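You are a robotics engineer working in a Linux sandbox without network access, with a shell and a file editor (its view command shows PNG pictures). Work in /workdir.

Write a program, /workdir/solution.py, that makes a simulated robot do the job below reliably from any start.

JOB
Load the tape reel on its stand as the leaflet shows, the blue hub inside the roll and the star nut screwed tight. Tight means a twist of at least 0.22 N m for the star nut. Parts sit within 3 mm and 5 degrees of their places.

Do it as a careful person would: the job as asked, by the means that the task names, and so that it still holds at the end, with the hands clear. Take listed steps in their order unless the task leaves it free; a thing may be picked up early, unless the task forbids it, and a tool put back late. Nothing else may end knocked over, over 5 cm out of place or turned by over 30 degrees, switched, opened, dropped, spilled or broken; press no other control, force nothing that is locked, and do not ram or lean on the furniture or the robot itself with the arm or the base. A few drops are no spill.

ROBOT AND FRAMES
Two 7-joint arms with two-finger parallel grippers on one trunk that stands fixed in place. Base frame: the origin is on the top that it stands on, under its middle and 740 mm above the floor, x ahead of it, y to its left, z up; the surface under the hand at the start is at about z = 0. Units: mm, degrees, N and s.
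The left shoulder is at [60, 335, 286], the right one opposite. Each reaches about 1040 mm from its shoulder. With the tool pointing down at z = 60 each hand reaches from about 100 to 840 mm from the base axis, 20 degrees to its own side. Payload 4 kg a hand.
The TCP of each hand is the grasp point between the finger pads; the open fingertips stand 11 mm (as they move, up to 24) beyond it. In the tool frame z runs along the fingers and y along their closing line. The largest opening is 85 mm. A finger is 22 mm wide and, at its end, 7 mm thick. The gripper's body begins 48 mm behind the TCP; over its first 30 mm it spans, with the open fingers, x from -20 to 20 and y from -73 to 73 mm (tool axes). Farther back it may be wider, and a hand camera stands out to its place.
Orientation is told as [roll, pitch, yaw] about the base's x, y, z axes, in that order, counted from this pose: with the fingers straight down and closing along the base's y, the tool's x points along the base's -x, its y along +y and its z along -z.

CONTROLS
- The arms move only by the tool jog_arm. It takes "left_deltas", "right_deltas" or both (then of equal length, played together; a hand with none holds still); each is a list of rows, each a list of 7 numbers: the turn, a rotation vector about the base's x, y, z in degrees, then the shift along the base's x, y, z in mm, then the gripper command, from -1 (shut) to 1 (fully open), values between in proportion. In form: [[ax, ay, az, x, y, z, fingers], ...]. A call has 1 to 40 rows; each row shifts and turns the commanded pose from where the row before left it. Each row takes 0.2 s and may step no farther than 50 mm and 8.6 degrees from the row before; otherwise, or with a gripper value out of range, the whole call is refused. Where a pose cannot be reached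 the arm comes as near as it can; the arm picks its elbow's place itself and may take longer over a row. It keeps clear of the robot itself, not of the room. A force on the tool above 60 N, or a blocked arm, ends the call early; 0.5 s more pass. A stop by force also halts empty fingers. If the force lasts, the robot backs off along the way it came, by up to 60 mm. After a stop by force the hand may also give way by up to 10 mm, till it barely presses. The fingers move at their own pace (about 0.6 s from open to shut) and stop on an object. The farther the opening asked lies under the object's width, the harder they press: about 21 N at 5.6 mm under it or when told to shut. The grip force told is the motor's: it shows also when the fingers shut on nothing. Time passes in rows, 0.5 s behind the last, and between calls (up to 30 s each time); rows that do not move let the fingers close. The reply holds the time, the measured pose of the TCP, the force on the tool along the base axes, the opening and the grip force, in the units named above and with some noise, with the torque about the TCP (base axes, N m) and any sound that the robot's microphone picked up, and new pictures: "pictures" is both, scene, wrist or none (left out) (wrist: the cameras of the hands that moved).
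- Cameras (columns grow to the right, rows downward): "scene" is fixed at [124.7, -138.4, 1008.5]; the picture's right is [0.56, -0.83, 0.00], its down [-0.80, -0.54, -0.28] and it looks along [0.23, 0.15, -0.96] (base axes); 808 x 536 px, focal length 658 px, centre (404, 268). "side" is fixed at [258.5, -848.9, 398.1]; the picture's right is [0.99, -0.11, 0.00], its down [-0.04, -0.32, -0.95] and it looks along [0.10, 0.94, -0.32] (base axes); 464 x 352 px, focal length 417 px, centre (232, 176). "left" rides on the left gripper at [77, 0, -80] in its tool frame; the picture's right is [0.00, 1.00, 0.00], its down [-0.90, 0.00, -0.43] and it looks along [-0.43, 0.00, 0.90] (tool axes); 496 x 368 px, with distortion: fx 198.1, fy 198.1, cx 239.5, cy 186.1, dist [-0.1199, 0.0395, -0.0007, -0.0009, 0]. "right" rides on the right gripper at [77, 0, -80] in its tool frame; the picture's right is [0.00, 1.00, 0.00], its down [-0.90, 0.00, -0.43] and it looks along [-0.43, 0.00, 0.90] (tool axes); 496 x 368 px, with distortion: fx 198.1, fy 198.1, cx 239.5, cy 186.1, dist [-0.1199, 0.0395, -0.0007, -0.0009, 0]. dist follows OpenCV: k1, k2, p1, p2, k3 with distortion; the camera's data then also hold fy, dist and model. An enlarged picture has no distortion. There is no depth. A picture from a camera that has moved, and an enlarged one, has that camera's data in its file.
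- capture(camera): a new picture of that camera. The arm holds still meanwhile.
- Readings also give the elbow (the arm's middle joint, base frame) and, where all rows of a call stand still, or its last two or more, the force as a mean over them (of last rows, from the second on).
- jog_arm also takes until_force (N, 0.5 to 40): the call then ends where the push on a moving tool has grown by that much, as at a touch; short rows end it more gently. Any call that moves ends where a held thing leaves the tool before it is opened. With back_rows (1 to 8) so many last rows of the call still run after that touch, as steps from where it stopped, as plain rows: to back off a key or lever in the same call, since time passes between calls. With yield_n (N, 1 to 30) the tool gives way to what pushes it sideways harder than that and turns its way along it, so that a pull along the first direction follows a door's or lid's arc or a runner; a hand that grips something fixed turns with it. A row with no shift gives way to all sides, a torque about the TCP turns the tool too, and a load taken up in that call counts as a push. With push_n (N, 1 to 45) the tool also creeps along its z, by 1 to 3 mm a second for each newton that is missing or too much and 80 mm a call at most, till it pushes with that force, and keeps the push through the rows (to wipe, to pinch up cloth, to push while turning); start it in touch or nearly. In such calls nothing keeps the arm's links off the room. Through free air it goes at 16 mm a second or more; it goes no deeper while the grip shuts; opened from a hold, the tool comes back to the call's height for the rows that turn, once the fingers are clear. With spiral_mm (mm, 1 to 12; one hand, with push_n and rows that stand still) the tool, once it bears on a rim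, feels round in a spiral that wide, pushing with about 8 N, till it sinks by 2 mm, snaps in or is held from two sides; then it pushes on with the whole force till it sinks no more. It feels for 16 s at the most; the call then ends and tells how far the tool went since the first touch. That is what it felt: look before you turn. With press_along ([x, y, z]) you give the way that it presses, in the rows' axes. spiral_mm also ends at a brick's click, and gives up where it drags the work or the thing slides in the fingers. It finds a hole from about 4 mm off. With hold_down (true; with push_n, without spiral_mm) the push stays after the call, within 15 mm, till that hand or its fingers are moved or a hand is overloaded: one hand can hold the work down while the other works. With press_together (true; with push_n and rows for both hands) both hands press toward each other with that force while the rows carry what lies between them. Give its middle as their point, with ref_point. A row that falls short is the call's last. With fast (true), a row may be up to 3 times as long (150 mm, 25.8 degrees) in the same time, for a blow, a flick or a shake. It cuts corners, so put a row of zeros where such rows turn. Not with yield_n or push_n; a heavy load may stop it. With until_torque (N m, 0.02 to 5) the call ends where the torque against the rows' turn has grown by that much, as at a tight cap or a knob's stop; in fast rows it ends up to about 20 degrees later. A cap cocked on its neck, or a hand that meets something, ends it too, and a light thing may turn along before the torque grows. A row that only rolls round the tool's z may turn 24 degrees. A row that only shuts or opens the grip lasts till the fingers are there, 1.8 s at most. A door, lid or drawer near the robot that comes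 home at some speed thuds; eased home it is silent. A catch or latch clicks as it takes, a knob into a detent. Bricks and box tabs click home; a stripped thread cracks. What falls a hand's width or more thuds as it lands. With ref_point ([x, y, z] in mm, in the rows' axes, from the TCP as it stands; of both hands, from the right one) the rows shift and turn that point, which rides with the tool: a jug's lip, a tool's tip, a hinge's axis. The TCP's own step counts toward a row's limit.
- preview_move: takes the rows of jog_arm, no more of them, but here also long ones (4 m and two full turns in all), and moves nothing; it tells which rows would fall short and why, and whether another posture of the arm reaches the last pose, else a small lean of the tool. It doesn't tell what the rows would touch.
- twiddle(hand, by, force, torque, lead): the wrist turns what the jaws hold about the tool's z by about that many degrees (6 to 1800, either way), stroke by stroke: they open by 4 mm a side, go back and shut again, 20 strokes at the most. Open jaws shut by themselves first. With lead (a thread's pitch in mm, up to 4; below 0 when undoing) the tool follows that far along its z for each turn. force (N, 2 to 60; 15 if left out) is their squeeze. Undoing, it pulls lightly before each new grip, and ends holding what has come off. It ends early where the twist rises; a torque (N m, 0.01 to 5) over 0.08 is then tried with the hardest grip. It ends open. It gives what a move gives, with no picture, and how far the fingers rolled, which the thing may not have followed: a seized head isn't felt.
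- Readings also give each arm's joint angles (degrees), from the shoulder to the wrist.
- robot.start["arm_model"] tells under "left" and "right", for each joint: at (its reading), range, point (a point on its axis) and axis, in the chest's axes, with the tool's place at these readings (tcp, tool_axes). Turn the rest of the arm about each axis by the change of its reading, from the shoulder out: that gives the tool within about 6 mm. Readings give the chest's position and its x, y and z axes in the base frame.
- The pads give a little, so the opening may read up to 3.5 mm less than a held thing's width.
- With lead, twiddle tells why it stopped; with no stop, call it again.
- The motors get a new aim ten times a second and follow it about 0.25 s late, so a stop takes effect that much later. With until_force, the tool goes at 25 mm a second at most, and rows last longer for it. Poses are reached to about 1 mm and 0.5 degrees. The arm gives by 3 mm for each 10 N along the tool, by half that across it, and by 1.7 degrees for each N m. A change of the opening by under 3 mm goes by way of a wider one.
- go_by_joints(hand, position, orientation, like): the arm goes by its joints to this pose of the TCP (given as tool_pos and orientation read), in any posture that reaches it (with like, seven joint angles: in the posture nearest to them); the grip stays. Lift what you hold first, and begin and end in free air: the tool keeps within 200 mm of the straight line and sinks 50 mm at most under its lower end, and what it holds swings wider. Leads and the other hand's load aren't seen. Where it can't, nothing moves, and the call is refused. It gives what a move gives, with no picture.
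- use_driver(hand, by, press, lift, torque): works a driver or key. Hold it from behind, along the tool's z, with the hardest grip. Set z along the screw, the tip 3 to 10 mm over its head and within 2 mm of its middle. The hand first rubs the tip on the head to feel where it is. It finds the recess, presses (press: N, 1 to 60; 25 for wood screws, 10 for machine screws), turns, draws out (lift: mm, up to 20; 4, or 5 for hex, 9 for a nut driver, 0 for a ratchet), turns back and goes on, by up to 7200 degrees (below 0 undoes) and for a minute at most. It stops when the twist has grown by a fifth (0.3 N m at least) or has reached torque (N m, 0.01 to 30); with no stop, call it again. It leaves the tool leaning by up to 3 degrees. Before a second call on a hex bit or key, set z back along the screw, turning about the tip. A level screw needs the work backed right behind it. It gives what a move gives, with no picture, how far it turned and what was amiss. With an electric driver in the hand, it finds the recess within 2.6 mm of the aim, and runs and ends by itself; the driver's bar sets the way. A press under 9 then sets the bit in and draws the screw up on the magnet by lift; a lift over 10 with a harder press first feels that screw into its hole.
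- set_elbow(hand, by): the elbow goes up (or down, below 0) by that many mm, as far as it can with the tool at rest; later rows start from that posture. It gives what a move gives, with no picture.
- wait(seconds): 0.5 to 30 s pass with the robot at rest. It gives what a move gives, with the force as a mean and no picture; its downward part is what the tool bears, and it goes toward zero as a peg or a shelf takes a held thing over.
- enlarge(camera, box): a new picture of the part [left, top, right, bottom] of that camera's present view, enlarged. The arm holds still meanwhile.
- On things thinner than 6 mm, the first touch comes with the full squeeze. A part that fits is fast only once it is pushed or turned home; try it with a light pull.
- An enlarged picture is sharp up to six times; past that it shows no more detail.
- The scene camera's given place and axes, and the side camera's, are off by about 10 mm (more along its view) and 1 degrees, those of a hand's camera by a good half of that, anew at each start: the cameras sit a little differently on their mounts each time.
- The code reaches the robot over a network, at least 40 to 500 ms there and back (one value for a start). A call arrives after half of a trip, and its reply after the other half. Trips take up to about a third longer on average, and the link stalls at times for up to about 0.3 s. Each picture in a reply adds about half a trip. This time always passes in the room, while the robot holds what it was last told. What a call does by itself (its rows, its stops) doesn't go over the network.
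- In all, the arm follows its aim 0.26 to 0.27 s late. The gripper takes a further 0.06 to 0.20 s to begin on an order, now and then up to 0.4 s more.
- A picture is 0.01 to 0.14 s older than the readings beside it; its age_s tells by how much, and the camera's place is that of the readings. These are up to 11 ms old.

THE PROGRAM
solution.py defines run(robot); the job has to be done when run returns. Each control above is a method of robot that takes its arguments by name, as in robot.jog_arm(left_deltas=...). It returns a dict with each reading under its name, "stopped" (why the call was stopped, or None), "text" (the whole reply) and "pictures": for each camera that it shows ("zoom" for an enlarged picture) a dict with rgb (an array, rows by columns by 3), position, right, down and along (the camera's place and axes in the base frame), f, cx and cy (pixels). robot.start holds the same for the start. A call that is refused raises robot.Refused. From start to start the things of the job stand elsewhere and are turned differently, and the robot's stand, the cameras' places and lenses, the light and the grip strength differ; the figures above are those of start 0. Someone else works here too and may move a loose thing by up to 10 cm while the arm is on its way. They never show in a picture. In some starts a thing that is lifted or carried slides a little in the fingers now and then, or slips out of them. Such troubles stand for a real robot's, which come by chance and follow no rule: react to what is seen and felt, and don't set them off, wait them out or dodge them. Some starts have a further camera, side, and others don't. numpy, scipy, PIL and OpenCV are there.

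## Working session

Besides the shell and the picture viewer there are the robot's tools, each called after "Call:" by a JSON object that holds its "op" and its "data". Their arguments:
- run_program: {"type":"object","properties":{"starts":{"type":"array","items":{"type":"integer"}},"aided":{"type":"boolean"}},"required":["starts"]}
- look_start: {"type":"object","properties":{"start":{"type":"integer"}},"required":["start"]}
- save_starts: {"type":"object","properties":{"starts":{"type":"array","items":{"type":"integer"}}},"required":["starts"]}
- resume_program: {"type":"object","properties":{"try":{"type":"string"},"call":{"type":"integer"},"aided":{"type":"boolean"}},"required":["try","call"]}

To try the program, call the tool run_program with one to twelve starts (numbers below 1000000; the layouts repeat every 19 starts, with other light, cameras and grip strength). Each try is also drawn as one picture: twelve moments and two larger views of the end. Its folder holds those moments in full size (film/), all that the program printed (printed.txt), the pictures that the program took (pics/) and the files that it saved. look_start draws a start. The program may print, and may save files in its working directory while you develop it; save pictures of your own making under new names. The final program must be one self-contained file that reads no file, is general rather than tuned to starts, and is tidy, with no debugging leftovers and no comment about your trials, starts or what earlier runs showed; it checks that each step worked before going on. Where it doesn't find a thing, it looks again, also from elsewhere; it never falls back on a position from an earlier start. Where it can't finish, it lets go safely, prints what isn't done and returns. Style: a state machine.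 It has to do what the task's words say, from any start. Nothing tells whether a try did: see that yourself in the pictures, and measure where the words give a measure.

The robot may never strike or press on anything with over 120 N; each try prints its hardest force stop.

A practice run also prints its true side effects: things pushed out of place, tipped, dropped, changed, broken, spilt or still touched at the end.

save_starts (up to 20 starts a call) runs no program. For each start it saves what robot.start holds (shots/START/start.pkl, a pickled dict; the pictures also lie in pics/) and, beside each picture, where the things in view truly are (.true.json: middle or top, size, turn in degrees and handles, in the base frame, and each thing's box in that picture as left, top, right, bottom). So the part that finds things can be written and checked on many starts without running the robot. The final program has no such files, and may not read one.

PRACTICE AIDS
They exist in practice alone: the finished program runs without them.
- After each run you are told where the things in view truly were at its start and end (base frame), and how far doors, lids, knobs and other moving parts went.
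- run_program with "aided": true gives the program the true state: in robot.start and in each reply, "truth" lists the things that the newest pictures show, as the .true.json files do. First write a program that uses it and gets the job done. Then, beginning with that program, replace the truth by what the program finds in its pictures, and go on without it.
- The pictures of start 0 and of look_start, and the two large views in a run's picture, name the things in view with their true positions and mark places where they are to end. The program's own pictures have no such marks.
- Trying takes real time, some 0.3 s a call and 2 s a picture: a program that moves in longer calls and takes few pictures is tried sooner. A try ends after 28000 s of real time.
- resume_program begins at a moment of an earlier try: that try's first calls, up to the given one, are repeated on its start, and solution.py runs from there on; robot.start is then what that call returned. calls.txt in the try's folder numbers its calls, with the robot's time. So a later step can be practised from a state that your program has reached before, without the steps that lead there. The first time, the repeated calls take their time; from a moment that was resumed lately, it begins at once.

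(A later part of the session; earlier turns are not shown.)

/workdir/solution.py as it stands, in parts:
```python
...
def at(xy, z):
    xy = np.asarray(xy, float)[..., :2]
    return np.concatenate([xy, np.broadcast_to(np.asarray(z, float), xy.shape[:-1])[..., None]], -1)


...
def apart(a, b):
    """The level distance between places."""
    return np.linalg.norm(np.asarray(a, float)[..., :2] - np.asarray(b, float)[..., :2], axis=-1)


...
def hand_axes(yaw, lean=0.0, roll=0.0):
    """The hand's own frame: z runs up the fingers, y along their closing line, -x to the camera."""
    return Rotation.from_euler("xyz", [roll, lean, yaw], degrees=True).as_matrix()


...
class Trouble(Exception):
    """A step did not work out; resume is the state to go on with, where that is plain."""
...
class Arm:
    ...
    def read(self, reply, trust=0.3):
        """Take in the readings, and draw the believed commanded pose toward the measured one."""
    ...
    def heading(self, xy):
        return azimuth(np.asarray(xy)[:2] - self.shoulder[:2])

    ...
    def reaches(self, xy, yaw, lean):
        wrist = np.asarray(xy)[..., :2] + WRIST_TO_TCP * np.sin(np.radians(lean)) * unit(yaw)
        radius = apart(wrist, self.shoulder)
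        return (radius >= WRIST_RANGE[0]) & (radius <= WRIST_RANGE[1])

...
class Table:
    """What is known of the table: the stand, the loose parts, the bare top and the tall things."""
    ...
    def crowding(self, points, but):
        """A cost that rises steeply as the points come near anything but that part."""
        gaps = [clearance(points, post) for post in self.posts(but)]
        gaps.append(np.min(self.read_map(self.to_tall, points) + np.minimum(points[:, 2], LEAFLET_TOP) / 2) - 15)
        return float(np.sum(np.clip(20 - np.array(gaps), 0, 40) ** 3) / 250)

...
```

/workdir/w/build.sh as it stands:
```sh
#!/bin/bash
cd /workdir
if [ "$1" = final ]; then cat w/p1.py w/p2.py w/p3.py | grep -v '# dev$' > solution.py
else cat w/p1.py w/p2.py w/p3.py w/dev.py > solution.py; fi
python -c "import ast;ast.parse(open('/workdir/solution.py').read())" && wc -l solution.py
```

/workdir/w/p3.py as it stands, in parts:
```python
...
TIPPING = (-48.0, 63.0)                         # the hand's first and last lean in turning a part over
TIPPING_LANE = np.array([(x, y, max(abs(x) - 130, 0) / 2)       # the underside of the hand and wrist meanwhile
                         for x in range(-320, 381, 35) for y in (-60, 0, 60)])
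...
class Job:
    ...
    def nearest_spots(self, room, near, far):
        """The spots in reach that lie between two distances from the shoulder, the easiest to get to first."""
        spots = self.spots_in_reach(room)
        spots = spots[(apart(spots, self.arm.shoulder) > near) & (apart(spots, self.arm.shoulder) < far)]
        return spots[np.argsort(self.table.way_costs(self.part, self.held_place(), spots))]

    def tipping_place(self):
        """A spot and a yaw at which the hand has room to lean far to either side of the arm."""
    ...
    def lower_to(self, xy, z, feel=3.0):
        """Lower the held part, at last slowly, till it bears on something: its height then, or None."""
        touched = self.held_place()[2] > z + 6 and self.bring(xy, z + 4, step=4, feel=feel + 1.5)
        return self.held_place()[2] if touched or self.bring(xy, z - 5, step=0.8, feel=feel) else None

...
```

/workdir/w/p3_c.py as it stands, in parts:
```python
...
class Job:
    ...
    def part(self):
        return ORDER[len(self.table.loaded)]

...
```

```bash
cd /workdir; sed -n 1,330p w/p3.py
```

```text
# ---------------------------------------------------------------------- the job

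CARRY_OVER = SPINDLE_TOP + 9                    # height of a part's underside over the stand
SEAT_TOLERANCE = 5.0
HOLD_NOISE = 2.2                                # how much two sightings of an unchanged hold may differ
PROBES = np.array([(0, 0), (0, 0), (2, 0), (-2, 0), (0, 1.5), (0, -1.5)])    # along the hand's x and y
STROKE = 120.0                                  # a turn that leaves the nut's lobes lying as before
SIGHT_LINE = np.linspace(CAMERA_PLACE, (0, 0, -20), 8)
TIPPING = (-48.0, 63.0)                         # the hand's first and last lean in turning a part over
TIPPING_LANE = np.array([(x, y, max(abs(x) - 130, 0) / 2)       # the underside of the hand and wrist meanwhile
                         for x in range(-320, 381, 35) for y in (-60, 0, 60)])


class State(Enum):
    SURVEY = auto()
    FIND = auto()
    GRASP = auto()
    SET_DOWN = auto()
    TURN_OVER = auto()
    CARRY = auto()
    THREAD = auto()
    SEAT = auto()
    SCREW = auto()
    VERIFY = auto()
    RECOVER = auto()
    FINISH = auto()
    DONE = auto()


class Job:
    """The state machine: each state is a method that returns the next state."""

    SETBACKS_PER_PART = 12

    def __init__(self, robot):
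        self.robot = robot
        self.arms = [Arm(robot, "left"), Arm(robot, "right")]
        self.arm = None                 # the arm at work; the other one is parked
        self.table = Table()
        self.scene_shift = np.zeros(3)  # from the fixed camera's given place to its true one
        self.part = ORDER[0]            # the present part, as it looks the way it lies
        self.pose = None                # of the present part, where it lies
        self.hold = None                # of the present part in the hand's frame, while it is held
        self.tight = False
        self.setbacks = 0
        self.grips = []                 # the arm and yaw of each grip tried on the present part

    def run(self):
        state = State.SURVEY
        while state is not State.DONE:
            if self.setbacks > self.SETBACKS_PER_PART:
                state = State.FINISH
            log("==", state.name, ORDER[min(len(self.table.loaded), 6)].name)  # dev
            try:
                state = getattr(self, state.name.lower())()
            except (Trouble, self.robot.Refused) as trouble:
                print(f"{state.name.lower()}: {trouble}")
                self.setbacks += 1
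                state = State.DONE if state is State.FINISH else getattr(trouble, "resume", None) or State.RECOVER
        missing = [part.name for part in ORDER if part not in self.table.loaded]
        print("Not done: " + ", ".join(missing) if missing else "The reel is loaded and the star nut is tight.")

    # ---- arms

    def other(self, arm):
        return self.arms[arm is self.arms[0]]

    def parking(self, arm):
        y = 0.0 if self.table.stand is None else self.table.stand[1]
        return np.array([255, arm.sign * max(320, arm.sign * y + 265), PARK_Z])

    def park(self, arm):
        place = self.parking(arm)
        if norm(arm.position - place) > 10:
            if arm is self.arm:
                self.over_stand(TRAVEL_Z)
            arm.to_height(PARK_Z)
            arm.swing_to(place, arm.heading(place) + 180)
        if arm is self.arm:
            self.arm = None

    def use(self, arm):
        if arm is not self.arm:
            if self.arm:
                self.park(self.arm)
            self.arm = arm
            self.over_stand(TRAVEL_Z)

    def over_stand(self, z, yaw=None):
        """Bring the empty hand upright over the stand."""
        arm, stand = self.arm, self.table.stand
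        if arm.aim[2] < LOOK_Z - 5:
            arm.to_height(LOOK_Z)
        if arm.aim[2] < z and apart(arm.aim, stand) > 60:
            arm.move(at(stand, arm.aim[2]), arm.easy_yaw(stand), 0.0)
        arm.move(at(stand, z), arm.easy_yaw(stand) if yaw is None else yaw, 0.0)
        arm.raise_elbow()

    def plan(self, pose):
        """The arm, yaw and lean with which the hand best gets at the present part."""
        part, table, choices = self.part, self.table, []
        points = hand_points(self.approach_opening())
        for arm in self.arms:
            middle = arm.heading(pose) + 180
            first = middle - 120 + ((pose[5] - middle) % 60 if part is NUT else 0)
            for yaw in np.arange(first, middle + 121, 60 if part is NUT else 5):
                along, across = slopes(pose, yaw)
                lean = arm.best_lean(pose, yaw, along)
                if lean is not None:
                    place, axes = self.grip_place(pose, yaw, lean), hand_axes(yaw, lean)
                    blind = min(clearance(place + SIGHT_LINE @ axes.T, post) for post in table.stack()) < 12
                    tried = sum(arm is other and abs(yaw - before) < 25 for other, before in self.grips[1:])
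                    cost = (table.crowding(place + points @ axes.T, part)
                            + (2.0 if part is ROLL else 0.6) * abs(lean - along) + across ** 2 / 2
                            + abs(yaw - middle) / 40 + 6 * blind + 3 * (arm is not self.arm) + 4 * tried
                            + 100 * (not self.clear_of_other_hand(arm, pose)))
                    choices.append((cost, arm, yaw, lean))
        if not choices:
            raise Trouble(f"the {part.name} is out of reach")
        log("plan", [x.side if isinstance(x, Arm) else round(float(x), 1) for x in min(choices, key=lambda c: c[0])])  # dev
        return min(choices, key=lambda choice: choice[0])[1:]

    def clear_of_other_hand(self, arm, places):
        return apart(places, self.parking(self.other(arm))) > 265

    def approach_opening(self):
        return min(self.part.width + (-17 if self.part is ROLL else 17), OPEN)

    def grip_place(self, pose, yaw, lean):
        """The TCP for gripping the present part; fingers that lean against it meet it near their lower corner."""
        lean -= slopes(pose, yaw)[0]
        axes, tips = hand_axes(yaw, lean), fingertips(self.part.width)
        along = 0.0 if self.part is ROLL else np.clip(lean / 25, -1, 1) * 8
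        corner = axes @ (11 * np.sign(lean), 0, -tips)
        return pose[:3] + turn((*pose[3:5], 0)) @ at(-axes @ (along, 0, -tips), self.part.tip - corner[2])

    def look_at_part(self, place, margin=14.0):
        """A close picture of the present part, whose underside is at or near place."""
        return self.arm.look_closely(place[:3] + (0, 0, self.part.height / 2), self.part.radius + margin, self.table.stack())

    def locate_again(self, pose, least):
        """The present part's pose from where the hand is now, or None if it no longer lies near pose."""
        view = self.look_at_part(pose)
        if in_sight(view, self.part, pose) < 0.4:
            log("hidden", in_sight(view, self.part, pose))  # dev
            return pose
        pose, share = locate(view, self.part, pose)
        log("again", pose, round(share, 2), truth(self.part))  # dev
        keep("low", self.part, view, pose)  # dev
        return pose if share > least else None

    def close_on(self, pose, yaw, lean):
        """From just over the present part, bring the fingers down round it and grip."""
        part, arm, place = self.part, self.arm, self.grip_place(pose, yaw, lean)
        arm.move(at(place, arm.aim[2]), yaw, lean)
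        if arm.move(place + (0, 0, 3), step=4, feel=4) or arm.settle(place, 0.8, 0.8, step=1.5, feel=4):
            if arm.position[2] > place[2] + 1:
                raise Trouble(f"the fingers met something at the {part.name}")
        arm.grip(part.width if part is ROLL else SHUT)
        if not self.fingers_hold():
            raise Trouble(f"the fingers didn't get the {part.name}")

    # ---- the held part

    def note_hold(self, pose):
        arm = self.arm
        self.hold = np.r_[(pose[:3] - arm.position) @ arm.axes, 0, slopes(pose, arm.yaw)[0] - arm.lean, pose[5] - arm.yaw]
        log("grip", self.hold, arm.gap)  # dev

    def held_place(self):
        return self.arm.position + self.arm.axes @ self.hold[:3]

    def tcp_for(self, xy, z, yaw=None):
        """The TCP that puts the held part, level, at a place."""
        return at(xy, z) - hand_axes(self.arm.yaw if yaw is None else yaw, -self.hold[4]) @ self.hold[:3]

    def bring(self, xy, z, yaw=None, **options):
        touched = self.arm.move(self.tcp_for(xy, z, yaw), yaw, -self.hold[4], **options)
        if not self.fingers_hold():
            raise Trouble(f"the {self.part.name} is no longer between the fingers")
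        return touched

    def fingers_hold(self):
        return abs(self.arm.gap - self.part.width) < 6.5

    def hand_from_part(self):
        """Points of the hand, with the fingers opened again, told from the held part when that is level."""
        opening = max(self.approach_opening(), self.part.width)
        return (hand_points(opening) - self.hold[:3]) @ hand_axes(self.arm.yaw, -self.hold[4]).T

    def measure_hold(self, guided=False):
        """See how the part lies in the fingers now: it may have slid, or also turned unless it is guided."""
        part, view = self.part, self.look_at_part(self.held_place(), 16).from_hand()
        slides = np.arange(-14, 11, 1.0)
        hold, share = match_outline(view, part, self.hold, (0, 0, slides, 0, 0, 0), (0, 1, 5, 0, 0, 0))
        log("hold sunk", hold - self.hold, round(share, 2), truth(part), self.held_place())  # dev
        if not guided:
            changes = (np.arange(-14, 15, 2), 0, slides[::3], 0, np.arange(-30, 31, 6), 0)
            turned = match_outline(view, part, self.hold, changes, (8, 1, 6, 1, 15, 5 * (part in STARS)))
            log("   turned", turned[0] - self.hold, round(turned[1], 2))  # dev
            if turned[1] > share + 0.15:
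                hold, share = turned
        keep("hold", part, view, hold, True)  # dev
        if share < 0.55 and not guided:
            raise Trouble(f"the {part.name} isn't seen in the fingers")
        if share >= 0.55 and norm((hold - self.hold)[:5]) > HOLD_NOISE:
            self.hold = hold

    def lift_off(self):
        """Take the held part gently from the stand, if it is on, at or partly under what is there."""
        part, arm, here = self.part, self.arm, self.held_place()
        overlap = self.table.stack_radius() + part.radius + 8 - apart(here, arm.spindle)
        if overlap <= 0 or here[2] > CARRY_OVER - 2:
            return
        if GREY in self.table.loaded and here[2] + part.radius * np.sin(np.radians(abs(arm.lean + self.hold[4]))) < 25:
            arm.to_height(arm.aim[2] + 4, step=2, feel=5)
            arm.move(arm.aim + at(overlap * unit(azimuth(here[:2] - arm.spindle)), 0), step=5, feel=5)
        elif arm.to_height(arm.aim[2] + CARRY_OVER - here[2], step=4, feel=15) and self.fingers_hold():
            self.let_go()
            raise Trouble(f"the {part.name} sticks on the stand", State.VERIFY)

    def carry_low(self, xy):
        """Take the held part to a place, no higher than the things on the way ask for."""
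        here = self.held_place()
        z = max(self.table.height_over(self.part, here, xy, self.hand_from_part()), here[2])
        if abs(self.arm.lean + self.hold[4]) > 2:
            self.arm.to_height(self.arm.aim[2] + z - here[2])
        self.bring(here, z)
        self.bring(xy, z)

    def spots_in_reach(self, room):
        """Free spots to which the arm can take the held part without passing out of its reach."""
        arm, spots = self.arm, self.table.free_spots(self.part, room)
        within = arm.reaches(ways(self.held_place(), spots), arm.yaw, -self.hold[4])
        return spots[within[-1] & np.all(within[1:] >= within[:-1], 0) & self.clear_of_other_hand(arm, spots)]

    def nearest_spots(self, room, near, far):
        """The spots in reach that lie between two distances from the shoulder, the easiest to get to first."""
        spots = self.spots_in_reach(room)
        spots = spots[(apart(spots, self.arm.shoulder) > near) & (apart(spots, self.arm.shoulder) < far)]
        return spots[np.argsort(self.table.way_costs(self.part, self.held_place(), spots))]

    def tipping_place(self):
        """A spot and a yaw at which the hand has room to lean far to either side of the arm."""
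        for spot in self.nearest_spots(30, 360, 600):
            for yaw in self.arm.heading(spot) + np.array([90, 270]):
                lane = at(spot, 0) + TIPPING_LANE @ hand_axes(yaw).T
                if self.table.crowding(lane, self.part) < 5 and apart(lane[:, None], Table.ROBOT_FEET).min() > 70:
                    return spot, yaw
        raise Trouble(f"there is no room to turn the {self.part.name} over")

    def lower_to(self, xy, z, feel=3.0):
        """Lower the held part, at last slowly, till it bears on something: its height then, or None."""
        touched = self.held_place()[2] > z + 6 and self.bring(xy, z + 4, step=4, feel=feel + 1.5)
        return self.held_place()[2] if touched or self.bring(xy, z - 5, step=0.8, feel=feel) else None

    def let_go(self):
        if self.hold is not None:
            self.table.places[self.part] = self.held_place()[:2]
        self.hold = None
        self.arm.grip(self.approach_opening())
        if self.arm.to_height(self.arm.aim[2] + 25, step=5, feel=8):
            raise Trouble("the fingers caught on something")
        self.arm.to_height(max(LOOK_Z, self.arm.aim[2]))
        self.arm.grip(OPEN)

    def first_stroke_yaw(self):
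        return self.arm.heading(self.arm.spindle) + 180 + STROKE / 2

    def start_thread(self):
        """Turn the nut on without letting go of it, and tell by a light pull whether the thread took."""
        arm, start = self.arm, self.arm.yaw
        log("engage", self.held_place() - at(arm.spindle, 0), arm.force, arm.torque)  # dev
        arm.jog([[0, 0, -STROKE / 15, 0, 0, 0]] * 15, trust=1.0, push_n=4, until_torque=0.25)
        log("turned", arm.stopped, self.held_place() - at(arm.spindle, 0), arm.force, arm.torque, arm.yaw - start, truth(NUT))  # dev
        if arm.stopped:
            arm.move(arm.aim, start + 10)
            return False
        height = arm.position[2]
        arm.to_height(arm.aim[2] + 6, step=0.5, feel=8)
        log("pulled", self.held_place() - at(arm.spindle, 0), arm.force, arm.torque, truth(NUT))  # dev
        return arm.position[2] < height + 1.5 and self.fingers_hold()

    # ---- states

    def survey(self):
        """Find the stand, set both hand cameras right by its screws, and chart the table."""
        def stand_in(view):
            stand = find_stand(view, (450, 50), 330)
            return stand if stand[3] > 0.68 else None

        table = self.table
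        if table.stand is None:
            table.stand = stand_in(View(self.robot.start["pictures"]["scene"]))
        views = self.overview()
        seen = stand_in(views[0])
        for view in views:
            table.stand = stand_in(view) if table.stand is None else table.stand
        if table.stand is None:
            raise Trouble("the stand isn't seen")
        for arm, view in zip(self.arms[::-1], views[:0:-1]):
            if arm.spindle is None:
                self.use(arm)
                self.calibrate_camera()
            view.remount(arm.mount)
        if seen is not None:
            self.scene_shift = self.scene_shift + at(table.stand[:2] - seen[:2], 0)
            views[0].position = views[0].given[0] + self.scene_shift
        table.chart(views[0])
        for view in views:
            table.note(view, table.stand, 520, drift=140 if view is views[0] else 0)
            log("places", {p.name[:6]: [int(v) for v in x] for p, x in table.places.items()})  # dev
        keep_chart(table)  # dev
        return State.FIND

    def overview(self):
        """Park both hands and take the pictures of the fixed camera and of each hand."""
        for arm in sorted(self.arms, key=lambda arm: arm is not self.arm):
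            self.park(arm)
        scene = View(self.robot.capture(camera="scene")["pictures"]["scene"])
        scene.position = scene.position + self.scene_shift
        for arm in self.arms:
            scene.blank(arm.limbs(), 62)
        return [scene] + [arm.look() for arm in self.arms]

    def calibrate_camera(self):
        arm, stand = self.arm, self.table.stand
        middle = stand[2] + 90 * round((arm.heading(stand) + 180 - stand[2]) / 90)
```

```bash
cd /workdir; sed -n 331,650p w/p3.py; cat w/dev.py; cat w/x_turn.py; cat w/x_drop.py
```

```text
        views, biases = [], []
        for z, swing in ((250, -90), (LOOK_Z, -90), (75, -90), (75, 0), (75, 90)):
            arm.move(at(stand, z), middle + swing, 0.0)
            views.append(arm.look_closely(at(stand, SOCKET_Z), 85 if views else 125))
            biases.append(views[-1].tcp - arm.position)
            if len(views) == 1:
                stand = find_stand(views[0], stand, 60, stand[2] + np.arange(-6, 7, 3))
                if stand[3] < 0.6:
                    self.table.stand = self.arm = None
                    raise Trouble(f"the {arm.side} camera doesn't see the stand")
        arm.move(at(stand, LOOK_Z + 30), middle + 45)
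        mount, fitted, misfit = calibrate(views, stand)
        log("calibrated", arm.side, mount, fitted, round(misfit, 2), np.mean(biases, 0), np.std(biases, 0))  # dev
        if misfit > 0.4:
            raise Trouble(f"the {arm.side} camera doesn't make out the stand's screws")
        bias = np.mean(biases, 0)
        arm.mount, arm.spindle, self.table.stand = mount, fitted[:2], fitted
        arm.bias, arm.aim, arm.position = arm.bias + bias, arm.aim + bias, arm.position + bias

    def lookouts(self):
        """Pictures of the whole table: from over the stand, from the parked hands and the fixed camera."""
        first = self.arm or self.arms[0]
        for arm in (first, self.other(first)):
            for swing in (0, -100, 100):
                self.use(arm)
                self.over_stand(TRAVEL_Z, arm.heading(self.table.stand) + 180 + swing)
                yield arm.look()
            if arm is first:
                yield from self.overview()

    def leads(self):
        """Places where the present part may lie, the likeliest first."""
        table, part, doubtful = self.table, self.part, []
        if part in table.places:
            yield table.places[part]
            table.places.pop(part, None)
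        for view in self.lookouts():
            for score, xy in list(table.sightings(view, part, table.stand, 520))[:2]:
                log("lead", score, xy)  # dev
                if score > 1.0:
                    yield xy
                else:
                    doubtful.append((score, xy))
        for _, xy in sorted(doubtful, key=lambda lead: -lead[0])[:4]:
            yield xy

    def guesses(self, lead):
        """Go over a lead, and tell poses that the present part may have there: flat on the table first."""
        part, table = self.part, self.table
        for _ in range(2):
            arm, yaw, lean = self.plan(level_pose(lead))
            self.use(arm)
            arm.move(at(lead, LOOK_Z + 45 * (apart(lead, table.stand) < 110)), yaw, lean)
            view = arm.look()
            view.posts = table.stack()
            table.note(view, lead, 190)
            places = [xy for score, xy in table.sightings(view, part, lead, 150) if score > 1.0]
            if not places or apart(places[0], lead) < 35:
                break
            lead = places[0]
        yield from map(level_pose, places[:2])
        view = arm.look_closely(at(lead, 20), part.radius + 80, table.stack())
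        keep("wide", part, view, level_pose(lead), table=table)  # dev
        yield from likeliest(view, part, table.resting_poses(part, lead, 84))

    def find(self):
        """Look for the next part until a close picture shows it, upright or overturned."""
        table, part = self.table, ORDER[len(self.table.loaded)]
        if self.part in table.places:
            table.places[part] = table.places.pop(self.part)
        self.part = part
        for lead in self.leads():
            for guess in self.guesses(lead):
                view = self.look_at_part(guess, 0.15 * part.radius + 14)
                fits = [(shape, *locate(view, shape, guess)) for shape in (part, OVERTURNED.get(part)) if shape]
                shape, self.pose, share = max(fits, key=lambda fit: fit[2])
                log("found", self.pose, round(share, 2), truth(part), [round(fit[2], 2) for fit in fits])  # dev
                keep("find", shape, view, self.pose)  # dev
                if share > 0.75 and not table.is_taken(part, self.pose):
                    table.places.pop(part, None)
                    self.part, table.places[shape] = shape, self.pose[:2]
                    return State.GRASP
        self.setbacks += 3
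        raise Trouble(f"the {part.name} isn't seen anywhere")

    def grasp(self):
        """Come down on the part, looking once more on the way, and grip it."""
        part = self.part
        arm, yaw, lean = self.plan(self.pose)
        self.use(arm)
        self.grips.append((arm, yaw))
        arm.opening = self.approach_opening()
        place = self.grip_place(self.pose, yaw, lean)
        arm.move(at(place, max(LOOK_Z, place[2] + 50)), yaw, lean)
        arm.raise_elbow()
        arm.to_height(min(arm.aim[2], place[2] + 75))
        if arm.move(place + (0, 0, part.height - part.tip + 14), step=5, feel=5):
            raise Trouble(f"the hand met something over the {part.name}")
        pose = self.locate_again(self.pose, 0.65)
        if pose is None or (part is NUT and abs((pose[5] - self.pose[5] + 30) % 60 - 30) > 8):
            raise Trouble(f"the {part.name} is no longer where it was")
        self.close_on(pose, yaw, lean)
        pose = self.locate_again(pose, 0.55)
        if pose is None:
            raise Trouble(f"the {part.name} isn't seen in the fingers")
        self.note_hold(pose)
        if part in OVERTURNED.values():
            return State.TURN_OVER
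        return State.SET_DOWN if is_tilted(pose) or abs(lean) > (0 if part is NUT else 12) else State.CARRY

    def set_down(self):
        """Put the held part on a free spot where an upright hand can grip it."""
        part, table = self.part, self.table
        self.setbacks += 1
        self.lift_off()
        spots = self.nearest_spots(max(15, 50 - part.radius), WRIST_RANGE[0] + 20, WRIST_RANGE[1] - 20)
        hand = self.hand_from_part()
        spot = next((spot for spot in spots if table.crowding(at(spot, 0) + hand, part) < 5), None)
        if spot is None:
            raise Trouble(f"there is no free spot for the {part.name}")
        log("spot", spot)  # dev
        self.carry_low(spot)
        height = self.lower_to(spot, 0)
        log("set down at", height)  # dev
        if height is not None and height > 8:
            self.measure_hold()
            if self.held_place()[2] > 8:
                table.bare[apart(table.GRID, spot) < part.radius + 15] = False
                raise Trouble(f"the {part.name} met something on its way down")
        self.let_go()
        return State.FIND

    def turn_over(self):
        """Grip an overturned part anew at a slant, and tip it so far that it settles upright when let go."""
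        part, arm = self.part, self.arm
        self.setbacks += 1
        self.lift_off()
        spot, yaw = self.tipping_place()
        log("tipping at", spot, yaw)  # dev
        self.carry_low(spot)
        self.bring(spot, self.held_place()[2], yaw)
        self.lower_to(spot, 0)
        pose, self.hold = level_pose(self.held_place()), None
        self.table.places[part] = pose[:2]
        arm.grip(self.approach_opening())
        arm.to_height(arm.aim[2] + 12)
        self.close_on(pose, yaw, TIPPING[0])
        self.note_hold(pose)
        arm.to_height(arm.aim[2] + part.radius + 15)
        arm.move(arm.aim, yaw, TIPPING[1])
        arm.to_height(part.radius - 8, step=2, feel=3)
        log("tipped", arm.position, arm.lean, arm.gap, arm.look() and truth(part))  # dev
        self.hold = None
        arm.grip(OPEN)
        arm.move(arm.aim + 80 * arm.axes[:, 2], step=8)
        arm.move(at(arm.aim, LOOK_Z), yaw, 0.0)
        return State.FIND

    def carry(self):
        """Take the part toward the stand, round the other parts if it can, and bring it over the spindle."""
        part, arm, table = self.part, self.arm, self.table
        self.lift_off()
        here = self.held_place()
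        if here[2] < SOCKET_Z:
            spots = np.vstack([here[:2], self.spots_in_reach(8)])
            spots = spots[apart(spots, here) + apart(spots, arm.spindle) < apart(here, arm.spindle) + 140]
            spot = spots[np.argmin(table.way_costs(part, here, spots) + 1.5 * table.way_costs(part, arm.spindle, spots))]
            log("via", spot, here)  # dev
            if apart(spot, here) > 20:
                self.carry_low(spot)
        self.bring(self.held_place(), CARRY_OVER)
        self.bring(arm.spindle, CARRY_OVER, self.first_stroke_yaw() if part is NUT else arm.easy_yaw(arm.spindle, 90))
        return State.THREAD

    def thread(self):
        """Get the part onto what guides it, by sight and by feel."""
        part, arm = self.part, self.arm
        yaw = arm.yaw
        for probe in PROBES:
            self.measure_hold()
            if part is NUT and (abs(self.hold[4]) > 4 or norm(self.hold[:2]) > 2.5):
                raise Trouble("the star nut has turned in the fingers")
            xy = arm.spindle + arm.axes[:2, :2] @ probe
            xy = xy + nudge()  # dev
            above = max(self.held_place()[2], part.entry + 4)
            if apart(self.held_place(), xy) > 3 or self.held_place()[2] < above or abs(arm.yaw - yaw) > 5:
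                self.bring(self.held_place(), above)
                self.bring(xy, above, yaw)
            if above > part.entry + 12:
                self.bring(xy, part.entry + 8, step=5, feel=4)
            self.bring(xy, part.entry + 4, step=3, feel=4)
            if apart(self.held_place(), xy) > 0.7:
                arm.settle(self.tcp_for(xy, part.entry + 4), 0.7, 2.0, step=2, feel=4)
            log("at entry", self.held_place() - at(arm.spindle, part.entry))  # dev
            touched = self.bring(xy, part.entry - 6, step=0.8, feel=3)
            if part is NUT:
                if touched and self.start_thread():
                    self.let_go()
                    return State.VERIFY
            else:
                if touched and self.held_place()[2] > part.entry - 2.5:
                    log("mouth", self.held_place() - at(arm.spindle, part.entry))  # dev
                    arm.circle_down(self.tcp_for(xy, self.held_place()[2]), 1.3, 4.5, feel=7)
                    log("circled", arm.stopped, self.held_place() - at(arm.spindle, part.entry), arm.force)  # dev
                    touched = self.bring(self.held_place(), part.entry - 6, step=0.8, feel=4)
                if not touched or self.held_place()[2] < part.entry - 2.5:
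                    return State.SEAT
            arm.to_height(arm.aim[2] + max(part.entry + 5 - self.held_place()[2], 3), step=2, feel=15)
        raise Trouble(f"the {part.name} doesn't go onto the spindle")

    def seat(self):
        """Slide the part down, giving way to the spindle, and let go once it bears at the right height."""
        part, arm = self.part, self.arm
        xy = (arm.spindle + self.held_place()[:2]) / 2
        for attempt, feel in enumerate((3.5, 4, 5, 6, 7, 8, 10, 12)):
            bears = (arm.stopped and self.held_place()[2] < part.seat + 1) or self.lower_to(xy, part.seat, feel)
            log("bears at", bears, self.held_place() - at(arm.spindle, 0), arm.force, arm.torque)  # dev
            if not bears or (attempt % 2 and self.held_place()[2] > part.seat + SEAT_TOLERANCE):
                self.measure_hold(guided=True)
            here = self.held_place()
            if bears and here[2] < part.seat + SEAT_TOLERANCE:
                self.let_go()
                return State.VERIFY
            if not bears:
                continue
            if norm(arm.force[:2]) > 1.5:
                xy = here[:2] + 0.15 * arm.force[:2]
            else:
                arm.circle_down(self.tcp_for(here, here[2] + 1), 1.0, 4.5, feel=feel + 3)
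                xy = self.held_place()[:2]
        raise Trouble(f"the {part.name} doesn't go down to its seat")

    def screw(self):
        """Run the nut down, stroke by stroke in the middle of the wrist's range, and try its twist."""
        arm = self.arm
        start = self.first_stroke_yaw()
        start += (self.pose[5] - start + 30) % 60 - 30
        place = self.grip_place(level_pose(arm.spindle, NUT.seat + 1), start, 0.0)
        arm.opening = self.approach_opening() + 4
        arm.move(place + (0, 0, 35), start, 0.0)
        if arm.settle(place, step=4, feel=5):
            raise Trouble("the fingers met something at the star nut")
        for _ in range(22):
            arm.raise_elbow()
            reply = arm.read(self.robot.twiddle(hand=arm.side, by=STROKE, lead=THREAD_PITCH, torque=TIGHT, force=15), trust=1.0)
            log("twiddle", reply["stopped"], arm.position, round(arm.yaw - start), arm.gap, reply["fingers rolled"], reply["strokes"], truth(NUT))  # dev
            if arm.stopped:
                break
            arm.move(place, start)
        arm.grip(SHUT)
        if self.fingers_hold():
            arm.jog([[0, 0, -0.5, 0, 0, 0]] * 30, trust=1.0, until_torque=TIGHT - 0.05)
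            log("twist", arm.torque, arm.stopped, arm.gap, arm.yaw)  # dev
            self.tight = bool(arm.stopped) and self.fingers_hold()
        self.let_go()
        if not self.tight:
            raise Trouble("the star nut isn't tight", State.VERIFY)
        return State.VERIFY

    def verify(self):
        """See whether the part sits level, in the middle and at its height, and what to do if not."""
        part, arm = self.part, self.arm
        seat = level_pose(arm.spindle, part.seat)
        self.over_stand(part.seat + 115, arm.yaw)
        if part is not NUT or self.tight:
            view = self.look_at_part(seat)
            self.pose, share = locate(view, part, seat)
            log("verify", self.pose - seat, round(share, 2), truth(part))  # dev
            keep("verify", part, view, self.pose)  # dev
            seen = share > 0.7 and has_colour(view, part, self.pose).all()
            if seen and apart(self.pose, seat) < 1.8:
                self.table.loaded.append(part)
                self.table.places.pop(part, None)
                self.setbacks, self.grips = 0, []
                return State.FINISH if part is NUT else State.FIND
            if seen and part is ROLL:
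                raise Trouble("the tape roll is off the middle", State.GRASP)
        self.tight = False
        self.over_stand(SPINDLE_TOP + 115, arm.yaw)
        view = self.look_at_part(at(seat, (part.seat + SPINDLE_TOP) / 2), 14 + (SPINDLE_TOP - part.seat) / 2)
        self.pose, share = locate_on_spindle(view, part, seat)
        log("on spindle", self.pose - seat, round(share, 2), truth(part))  # dev
        keep("spindle", part, view, self.pose)  # dev
        if share < 0.7 or not has_colour(view, part, self.pose).all():
            raise Trouble(f"the {part.name} isn't on the spindle", State.FIND)
        if part is NUT:
            return State.SCREW
        raise Trouble(f"the {part.name} isn't down on its seat", State.GRASP)

    def recover(self):
        """After a trouble: set down what is still held, else free the hand; then start on the part anew."""
        if self.table.stand is None or any(arm.spindle is None for arm in self.arms):
            return State.SURVEY
        if self.arm is None:
            return State.FIND
        if self.hold is not None:
            if self.fingers_hold():
                return State.SET_DOWN
            log("LOST at", self.held_place(), self.arm.gap)  # dev
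        at_spindle = apart(self.arm.position, self.arm.spindle) < 25 and self.arm.position[2] < LOOK_Z + 25
        self.let_go()
        log("now", self.arm.look() and truth(self.part))  # dev
        return State.VERIFY if at_spindle and self.part in ORDER else State.FIND

    def finish(self):
        """Leave nothing in the hands, and take them clear."""
        if self.arm:
            if self.hold is not None and self.fingers_hold():
                self.arm.to_height(self.arm.aim[2] - self.held_place()[2] - 3, step=3, feel=4)
            if len(self.table.loaded) < len(ORDER):
                self.let_go()
            self.park(self.arm)
        return State.DONE


def run(robot):
    robot = Spy(robot)  # dev
    Job(robot).run()


import pickle
_print=print
def print(*a): _print('[%d]'%SPY.n,*a); log('!!',*a)
np.set_printoptions(precision=2,suppress=True,linewidth=220)
KEY={CORK:'cork',GREY:'grey',ROLL:'roll',HUB:'hub',WHITE:'white',COLLAR:'collar',NUT:'nut'}
SPY=None; KEPT=[]
class Spy:
    def __init__(s,r):
        global SPY; SPY=s; s.r=r; s.start=r.start; s.Refused=r.Refused; s.n=0; s.t=0; s.truth={}
    def __getattr__(s,name):
        f=getattr(s.r,name)
        def g(**k):
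            s.n+=1; o=f(**k); s.t=o.get('time_s',s.t)
            for t in o.get('truth') or []: s.truth[t['name']]=t
            for key in o:
                if 'sound' in key or 'heard' in key:
                    if o[key]: log('   sound',o[key])
            return o
        return g
LOG=open('log.txt','w')
def log(*a): _print('[%d %.0fs]'%(SPY.n,SPY.t),*[x.replace('the force on the tool changed by as much as was asked; the commanded pose now lies on the row\'s line, as far along as the tool got','touch') if isinstance(x,str) else x for x in a],file=LOG,flush=True)
def truth(p):
    return [(t['centre'],t['yaw'],t.get('tilt')) for n,t in SPY.truth.items() if p.name.split()[{'cork ring':0,'grey flange':0,'white flange':0}.get(p.name,1)] in n]
def keep(tag,part,view,pose,hand=False,table=None):
    a=[a for a in JOB.arms if a is JOB.arm][0]
    KEPT.append(dict(tag=tag,part=part.name,over=part not in ORDER,n=SPY.n,pic=view.picture,gap=view.gap,pose=np.array(pose),hand=hand,
        mount=a.mount,posts=view.posts,truth=truth(part),table=table and (table.stand,[q.name for q in table.loaded],{q.name:x for q,x in table.places.items()})))
def keep_chart(t):
    im=np.dstack([t.bare*255,np.clip(128+t.to_tall,0,255),(t.to_tall<0)*255]).astype(np.uint8)[::-1,::-1]
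    cv2.imwrite('chart.png',cv2.resize(im,None,fx=2,fy=2))
def dump():
    pickle.dump(KEPT,open('kept.pkl','wb'))

_init=Job.__init__
def _i(s,r):
    global JOB; JOB=s; _init(s,r)
Job.__init__=_i

_run=run
def run(robot):
    try: _run(robot)
    finally: dump()

def nudge(): return np.zeros(2)

# experiment: turn the hub and the nut over, to and fro
_go=Job.run
def _test(s):
    global ORDER
    s.survey(); full=ORDER
    for target in (HUB,NUT):
        ORDER=(target,)+tuple(p for p in full if p is not target)
        s.part=target if target is HUB else s.part
        if target is NUT:
            if s.part in s.table.places: s.table.places[HUB]=s.table.places.pop(s.part)
            s.part=NUT
        for rep in range(4):
            try:
                s.find(); log('LIES',s.part.name,s.part not in ORDER,truth(target)); _print('LIES',target.name,s.part not in ORDER,truth(target),s.pose)
                s.grasp(); s.grips=[]
                if s.part is NUT: object.__setattr__(NUT,'tip',11.0)
                s.turn_over()
            except Trouble as t:
                print('trouble',t)
                if s.recover() is State.SET_DOWN: s.set_down()
        s.find(); _print('LIES',target.name,s.part not in ORDER,truth(target),s.pose)
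    s.park(s.arm)
Job.run=_test

# experiment: open the fingers once for each part, over the stand or over another part
RNG=np.random.default_rng(int(abs(sum(__import__('builtins').map(float,[0])))+__import__('time').time()*1e3%1e6))
DROPPED=set(); PARTS=ORDER
_carry=Job.carry
def carry(s):
    part,arm,t=s.part,s.arm,s.table
    if part in DROPPED or part not in PARTS: return _carry(s)
    DROPPED.add(part); s.lift_off()
    here=s.held_place()
    others=[(o,x) for o,x in t.places.items() if o is not part and arm.reaches(x,arm.yaw,-s.hold[4]) and apart(x,here)<330 and s.clear_of_other_hand(arm,x)]
    if others and RNG.random()<.35:
        o,x=others[RNG.integers(len(others))]
        xy=x+unit(azimuth(here[:2]-x)+RNG.uniform(-40,40))*(o.radius+part.radius)*RNG.uniform(.3,.95)
        s.carry_low(xy); log('DROP on',o.name,xy-x,s.held_place())
    else:
        d=RNG.uniform(.55,1.0)*(75+part.radius)
        xy=arm.spindle+d*unit(azimuth(here[:2]-arm.spindle)+RNG.uniform(-30,30))
        s.bring(here,CARRY_OVER); s.bring(xy,CARRY_OVER); log('DROP at',round(d),xy)
    arm.grip(s.approach_opening()); s.robot.wait(seconds=1)
    arm.look(); log('LANDED',truth(part))
    raise Trouble('dropped on purpose')
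Job.carry=carry
_find=Job.find
def find(s):
    try: return _find(s)
    except Trouble:
        s.setbacks=99; raise
Job.find=find
```

```bash
cd /workdir; python - <<'E'
import re
s=open('w/p3.py').read()
old=s[s.index('    def tipping_place(self):'):s.index('    def lower_to(')]
new='''    def tipping_place(self):
        """A spot and a yaw at which the hand has room to lean far to either side of the arm."""
        arm, spots = self.arm, self.nearest_spots(30, 340, 600)
        for spot in spots[spots[:, 0] > 90]:
            for yaw in arm.heading(spot) + np.array([90, 270, 70, 110, 250, 290]):
                lane = at(spot, 0) + TIPPING_LANE @ hand_axes(yaw).T
                if (all(arm.reaches(spot, yaw, lean) for lean in TIPPING) and self.table.crowding(lane, self.part) < 5
                        and apart(lane[:, None], Table.ROBOT_FEET).min() > 70):
                    return spot, yaw
        raise Trouble(f"there is no room to turn the {self.part.name} over")

'''
s=s.replace(old,new)
open('w/p3.py','w').write(s)
E
w/build.sh final; grep -n "nudge\|log(\|keep(\|truth" solution.py; python -m pyflakes solution.py 2>&1 | head
```

```text
1461 solution.py
182:    """A picture with its camera. Its tint is log(blue/red), log(blue/green) and log(brightness),
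188:        red, green, blue = cv2.split(np.log(soft))
189:        tint = cv2.merge([blue - red, blue - green, np.log(soft.mean(2))])
python3.13: No module named pyflakes
```

Call:
{"op": "run_program", "data": {"starts": [50,51]}}

```text
start 50: the program ran to its end; ended at 768 s after 343 calls; force stops 0; side effects: none; picture: runs/025_start50/film.png
truly, at the start (base frame, mm): cork brake ring middle [440.0, -192.0, 5.0], turned -87.0 degrees; grey flange middle [211.0, -185.0, 8.0], turned -159.0 degrees; fresh tape roll middle [244.0, 66.0, 10.0], turned 13.0 degrees; blue core hub middle [702.0, -13.0, 17.0], turned 71.0 degrees; white flange middle [866.0, -69.0, 8.0], turned -130.0 degrees; thrust collar middle [599.0, -104.0, 6.0], turned -109.0 degrees; star nut middle [378.0, 95.0, 11.0], turned -157.0 degrees; leaflet middle [529.0, 282.0, 133.0], turned -3.0 degrees
truly, at the end (base frame, mm): cork brake ring middle [460.0, -18.0, 35.0], turned -85.0 degrees; grey flange middle [460.0, -18.0, 48.0], turned -155.0 degrees; fresh tape roll middle [460.0, -18.0, 53.0], turned 14.0 degrees; blue core hub middle [460.0, -18.0, 60.0], turned 74.0 degrees; white flange middle [459.0, -18.0, 71.0], turned -137.0 degrees; thrust collar middle [460.0, -18.0, 85.0], turned -110.0 degrees; star nut middle [460.0, -18.0, 101.0], turned -122.0 degrees; leaflet middle [529.0, 282.0, 133.0], turned -3.0 degrees
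carry: the left arm was stopped: stopped in row 8 (left hand): the held thing left the tool; the commanded pose is now the measured one
grasp: the white flange is no longer where it was
The reel is loaded and the star nut is tight.

start 51: the program ran to its end; ended at 759 s after 344 calls; force stops 0; side effects: none; picture: runs/025_start51/film.png
truly, at the start (base frame, mm): cork brake ring middle [237.0, 26.0, 5.0], turned 84.0 degrees; grey flange middle [188.0, 293.0, 8.0], turned -89.0 degrees; fresh tape roll middle [408.0, 276.0, 10.0], turned 179.0 degrees; blue core hub middle [344.0, -51.0, 17.0], turned 88.0 degrees; white flange middle [300.0, -218.0, 8.0], turned -131.0 degrees; thrust collar middle [474.0, 90.0, 6.0], turned -161.0 degrees; star nut middle [191.0, 113.0, 11.0], turned -164.0 degrees; leaflet middle [643.0, 199.0, 133.0], turned -82.0 degrees
truly, at the end (base frame, mm): cork brake ring middle [332.0, 90.0, 35.0], turned 84.0 degrees; grey flange middle [332.0, 90.0, 48.0], turned -90.0 degrees; fresh tape roll middle [332.0, 90.0, 53.0], turned 178.0 degrees; blue core hub middle [332.0, 90.0, 60.0], turned 85.0 degrees; white flange middle [332.0, 90.0, 71.0], turned -131.0 degrees; thrust collar middle [332.0, 90.0, 85.0], turned -161.0 degrees; star nut middle [332.0, 90.0, 101.0], turned 174.0 degrees
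The reel is loaded and the star nut is tight.
```

View /workdir/runs/025_start50/film.png

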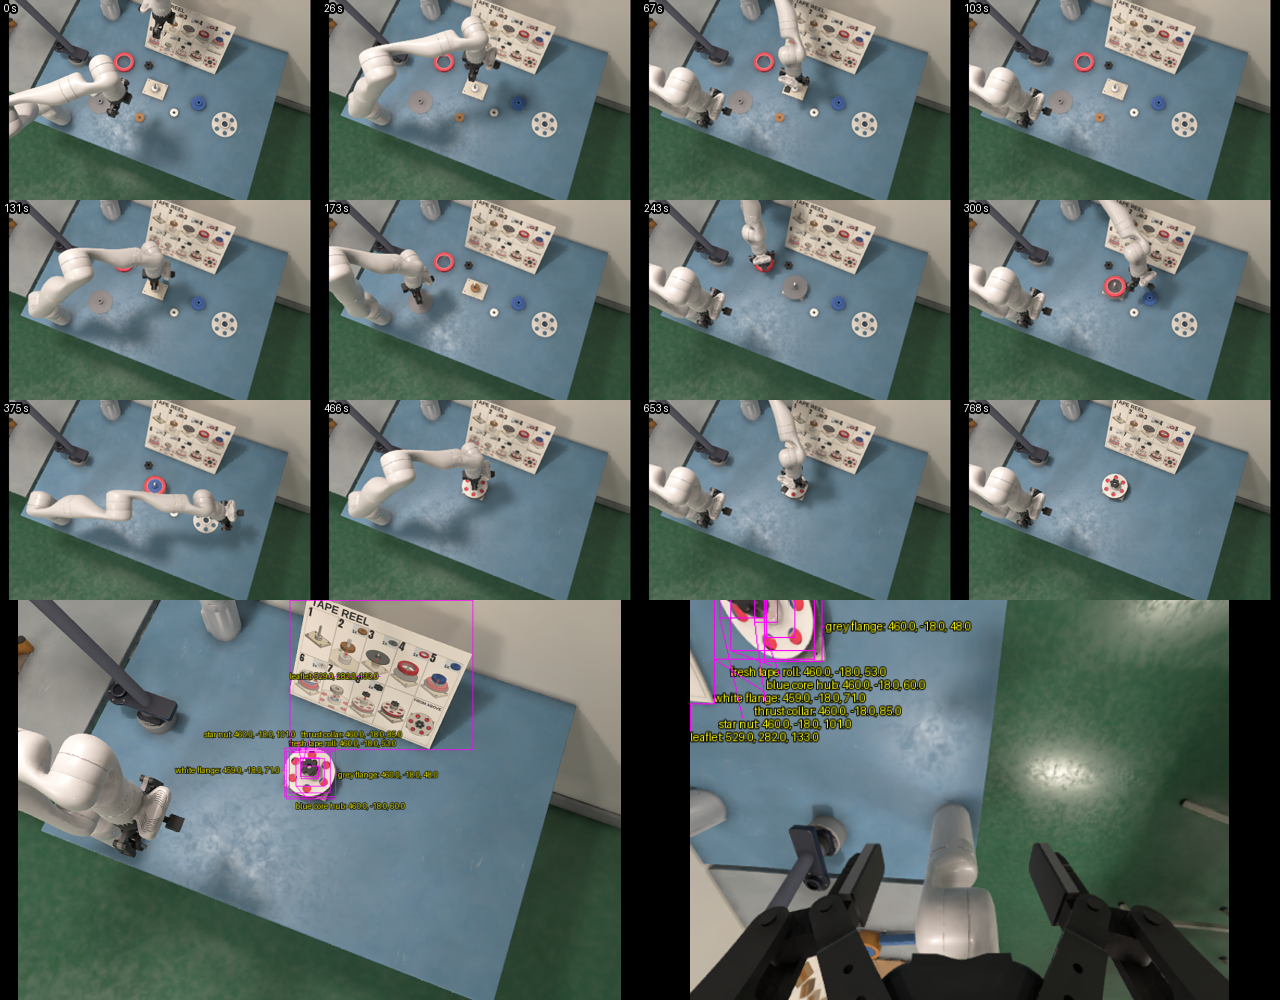

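View /workdir/start0/pics/000_side.png

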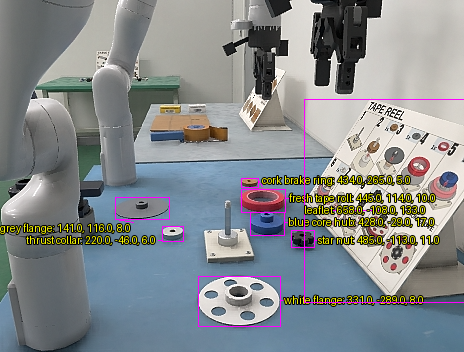

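```bash
cd /workdir; cp solution.py w/final_025.py; cat runs/025_start50/printed.txt; ls runs/025_start50 runs/025_start50/film; tail -25 runs/025_start50/calls.txt | cut -c1-260
```

```text
carry: the left arm was stopped: stopped in row 8 (left hand): the held thing left the tool; the commanded pose is now the measured one
grasp: the white flange is no longer where it was
The reel is loaded and the star nut is tight.
runs/025_start50:
calls.txt
film
film.png
pics
printed.txt
solution.py

runs/025_start50/film:
00_0s.png
01_26s.png
02_67s.png
03_103s.png
04_131s.png
05_173s.png
06_243s.png
07_300s.png
08_375s.png
09_466s.png
10_653s.png
11_768s.png
319 658.1 s jog_arm
320 666.5 s twiddle
321 671.4 s jog_arm
322 679.8 s twiddle
323 684.7 s jog_arm
324 693.0 s twiddle
325 697.9 s jog_arm
326 706.3 s twiddle
327 711.2 s jog_arm
328 719.5 s twiddle
329 724.5 s jog_arm
330 732.8 s twiddle
331 737.7 s jog_arm
332 750.8 s twiddle
333 752.6 s jog_arm
334 753.9 s jog_arm
335 755.0 s jog_arm
336 756.8 s jog_arm
337 757.7 s jog_arm
338 759.0 s jog_arm
339 760.1 s jog_arm
340 760.3 s enlarge
341 763.0 s jog_arm
342 764.9 s jog_arm
343 768.3 s go_by_joints
```

```bash
cd /workdir; w/build.sh; sed -i 's/^DROPPED=set(); PARTS=.*/DROPPED=set(); PARTS=(NUT,)/' w/x_drop.py; cat w/x_drop.py >> solution.py
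```

```text
1552 solution.py
```

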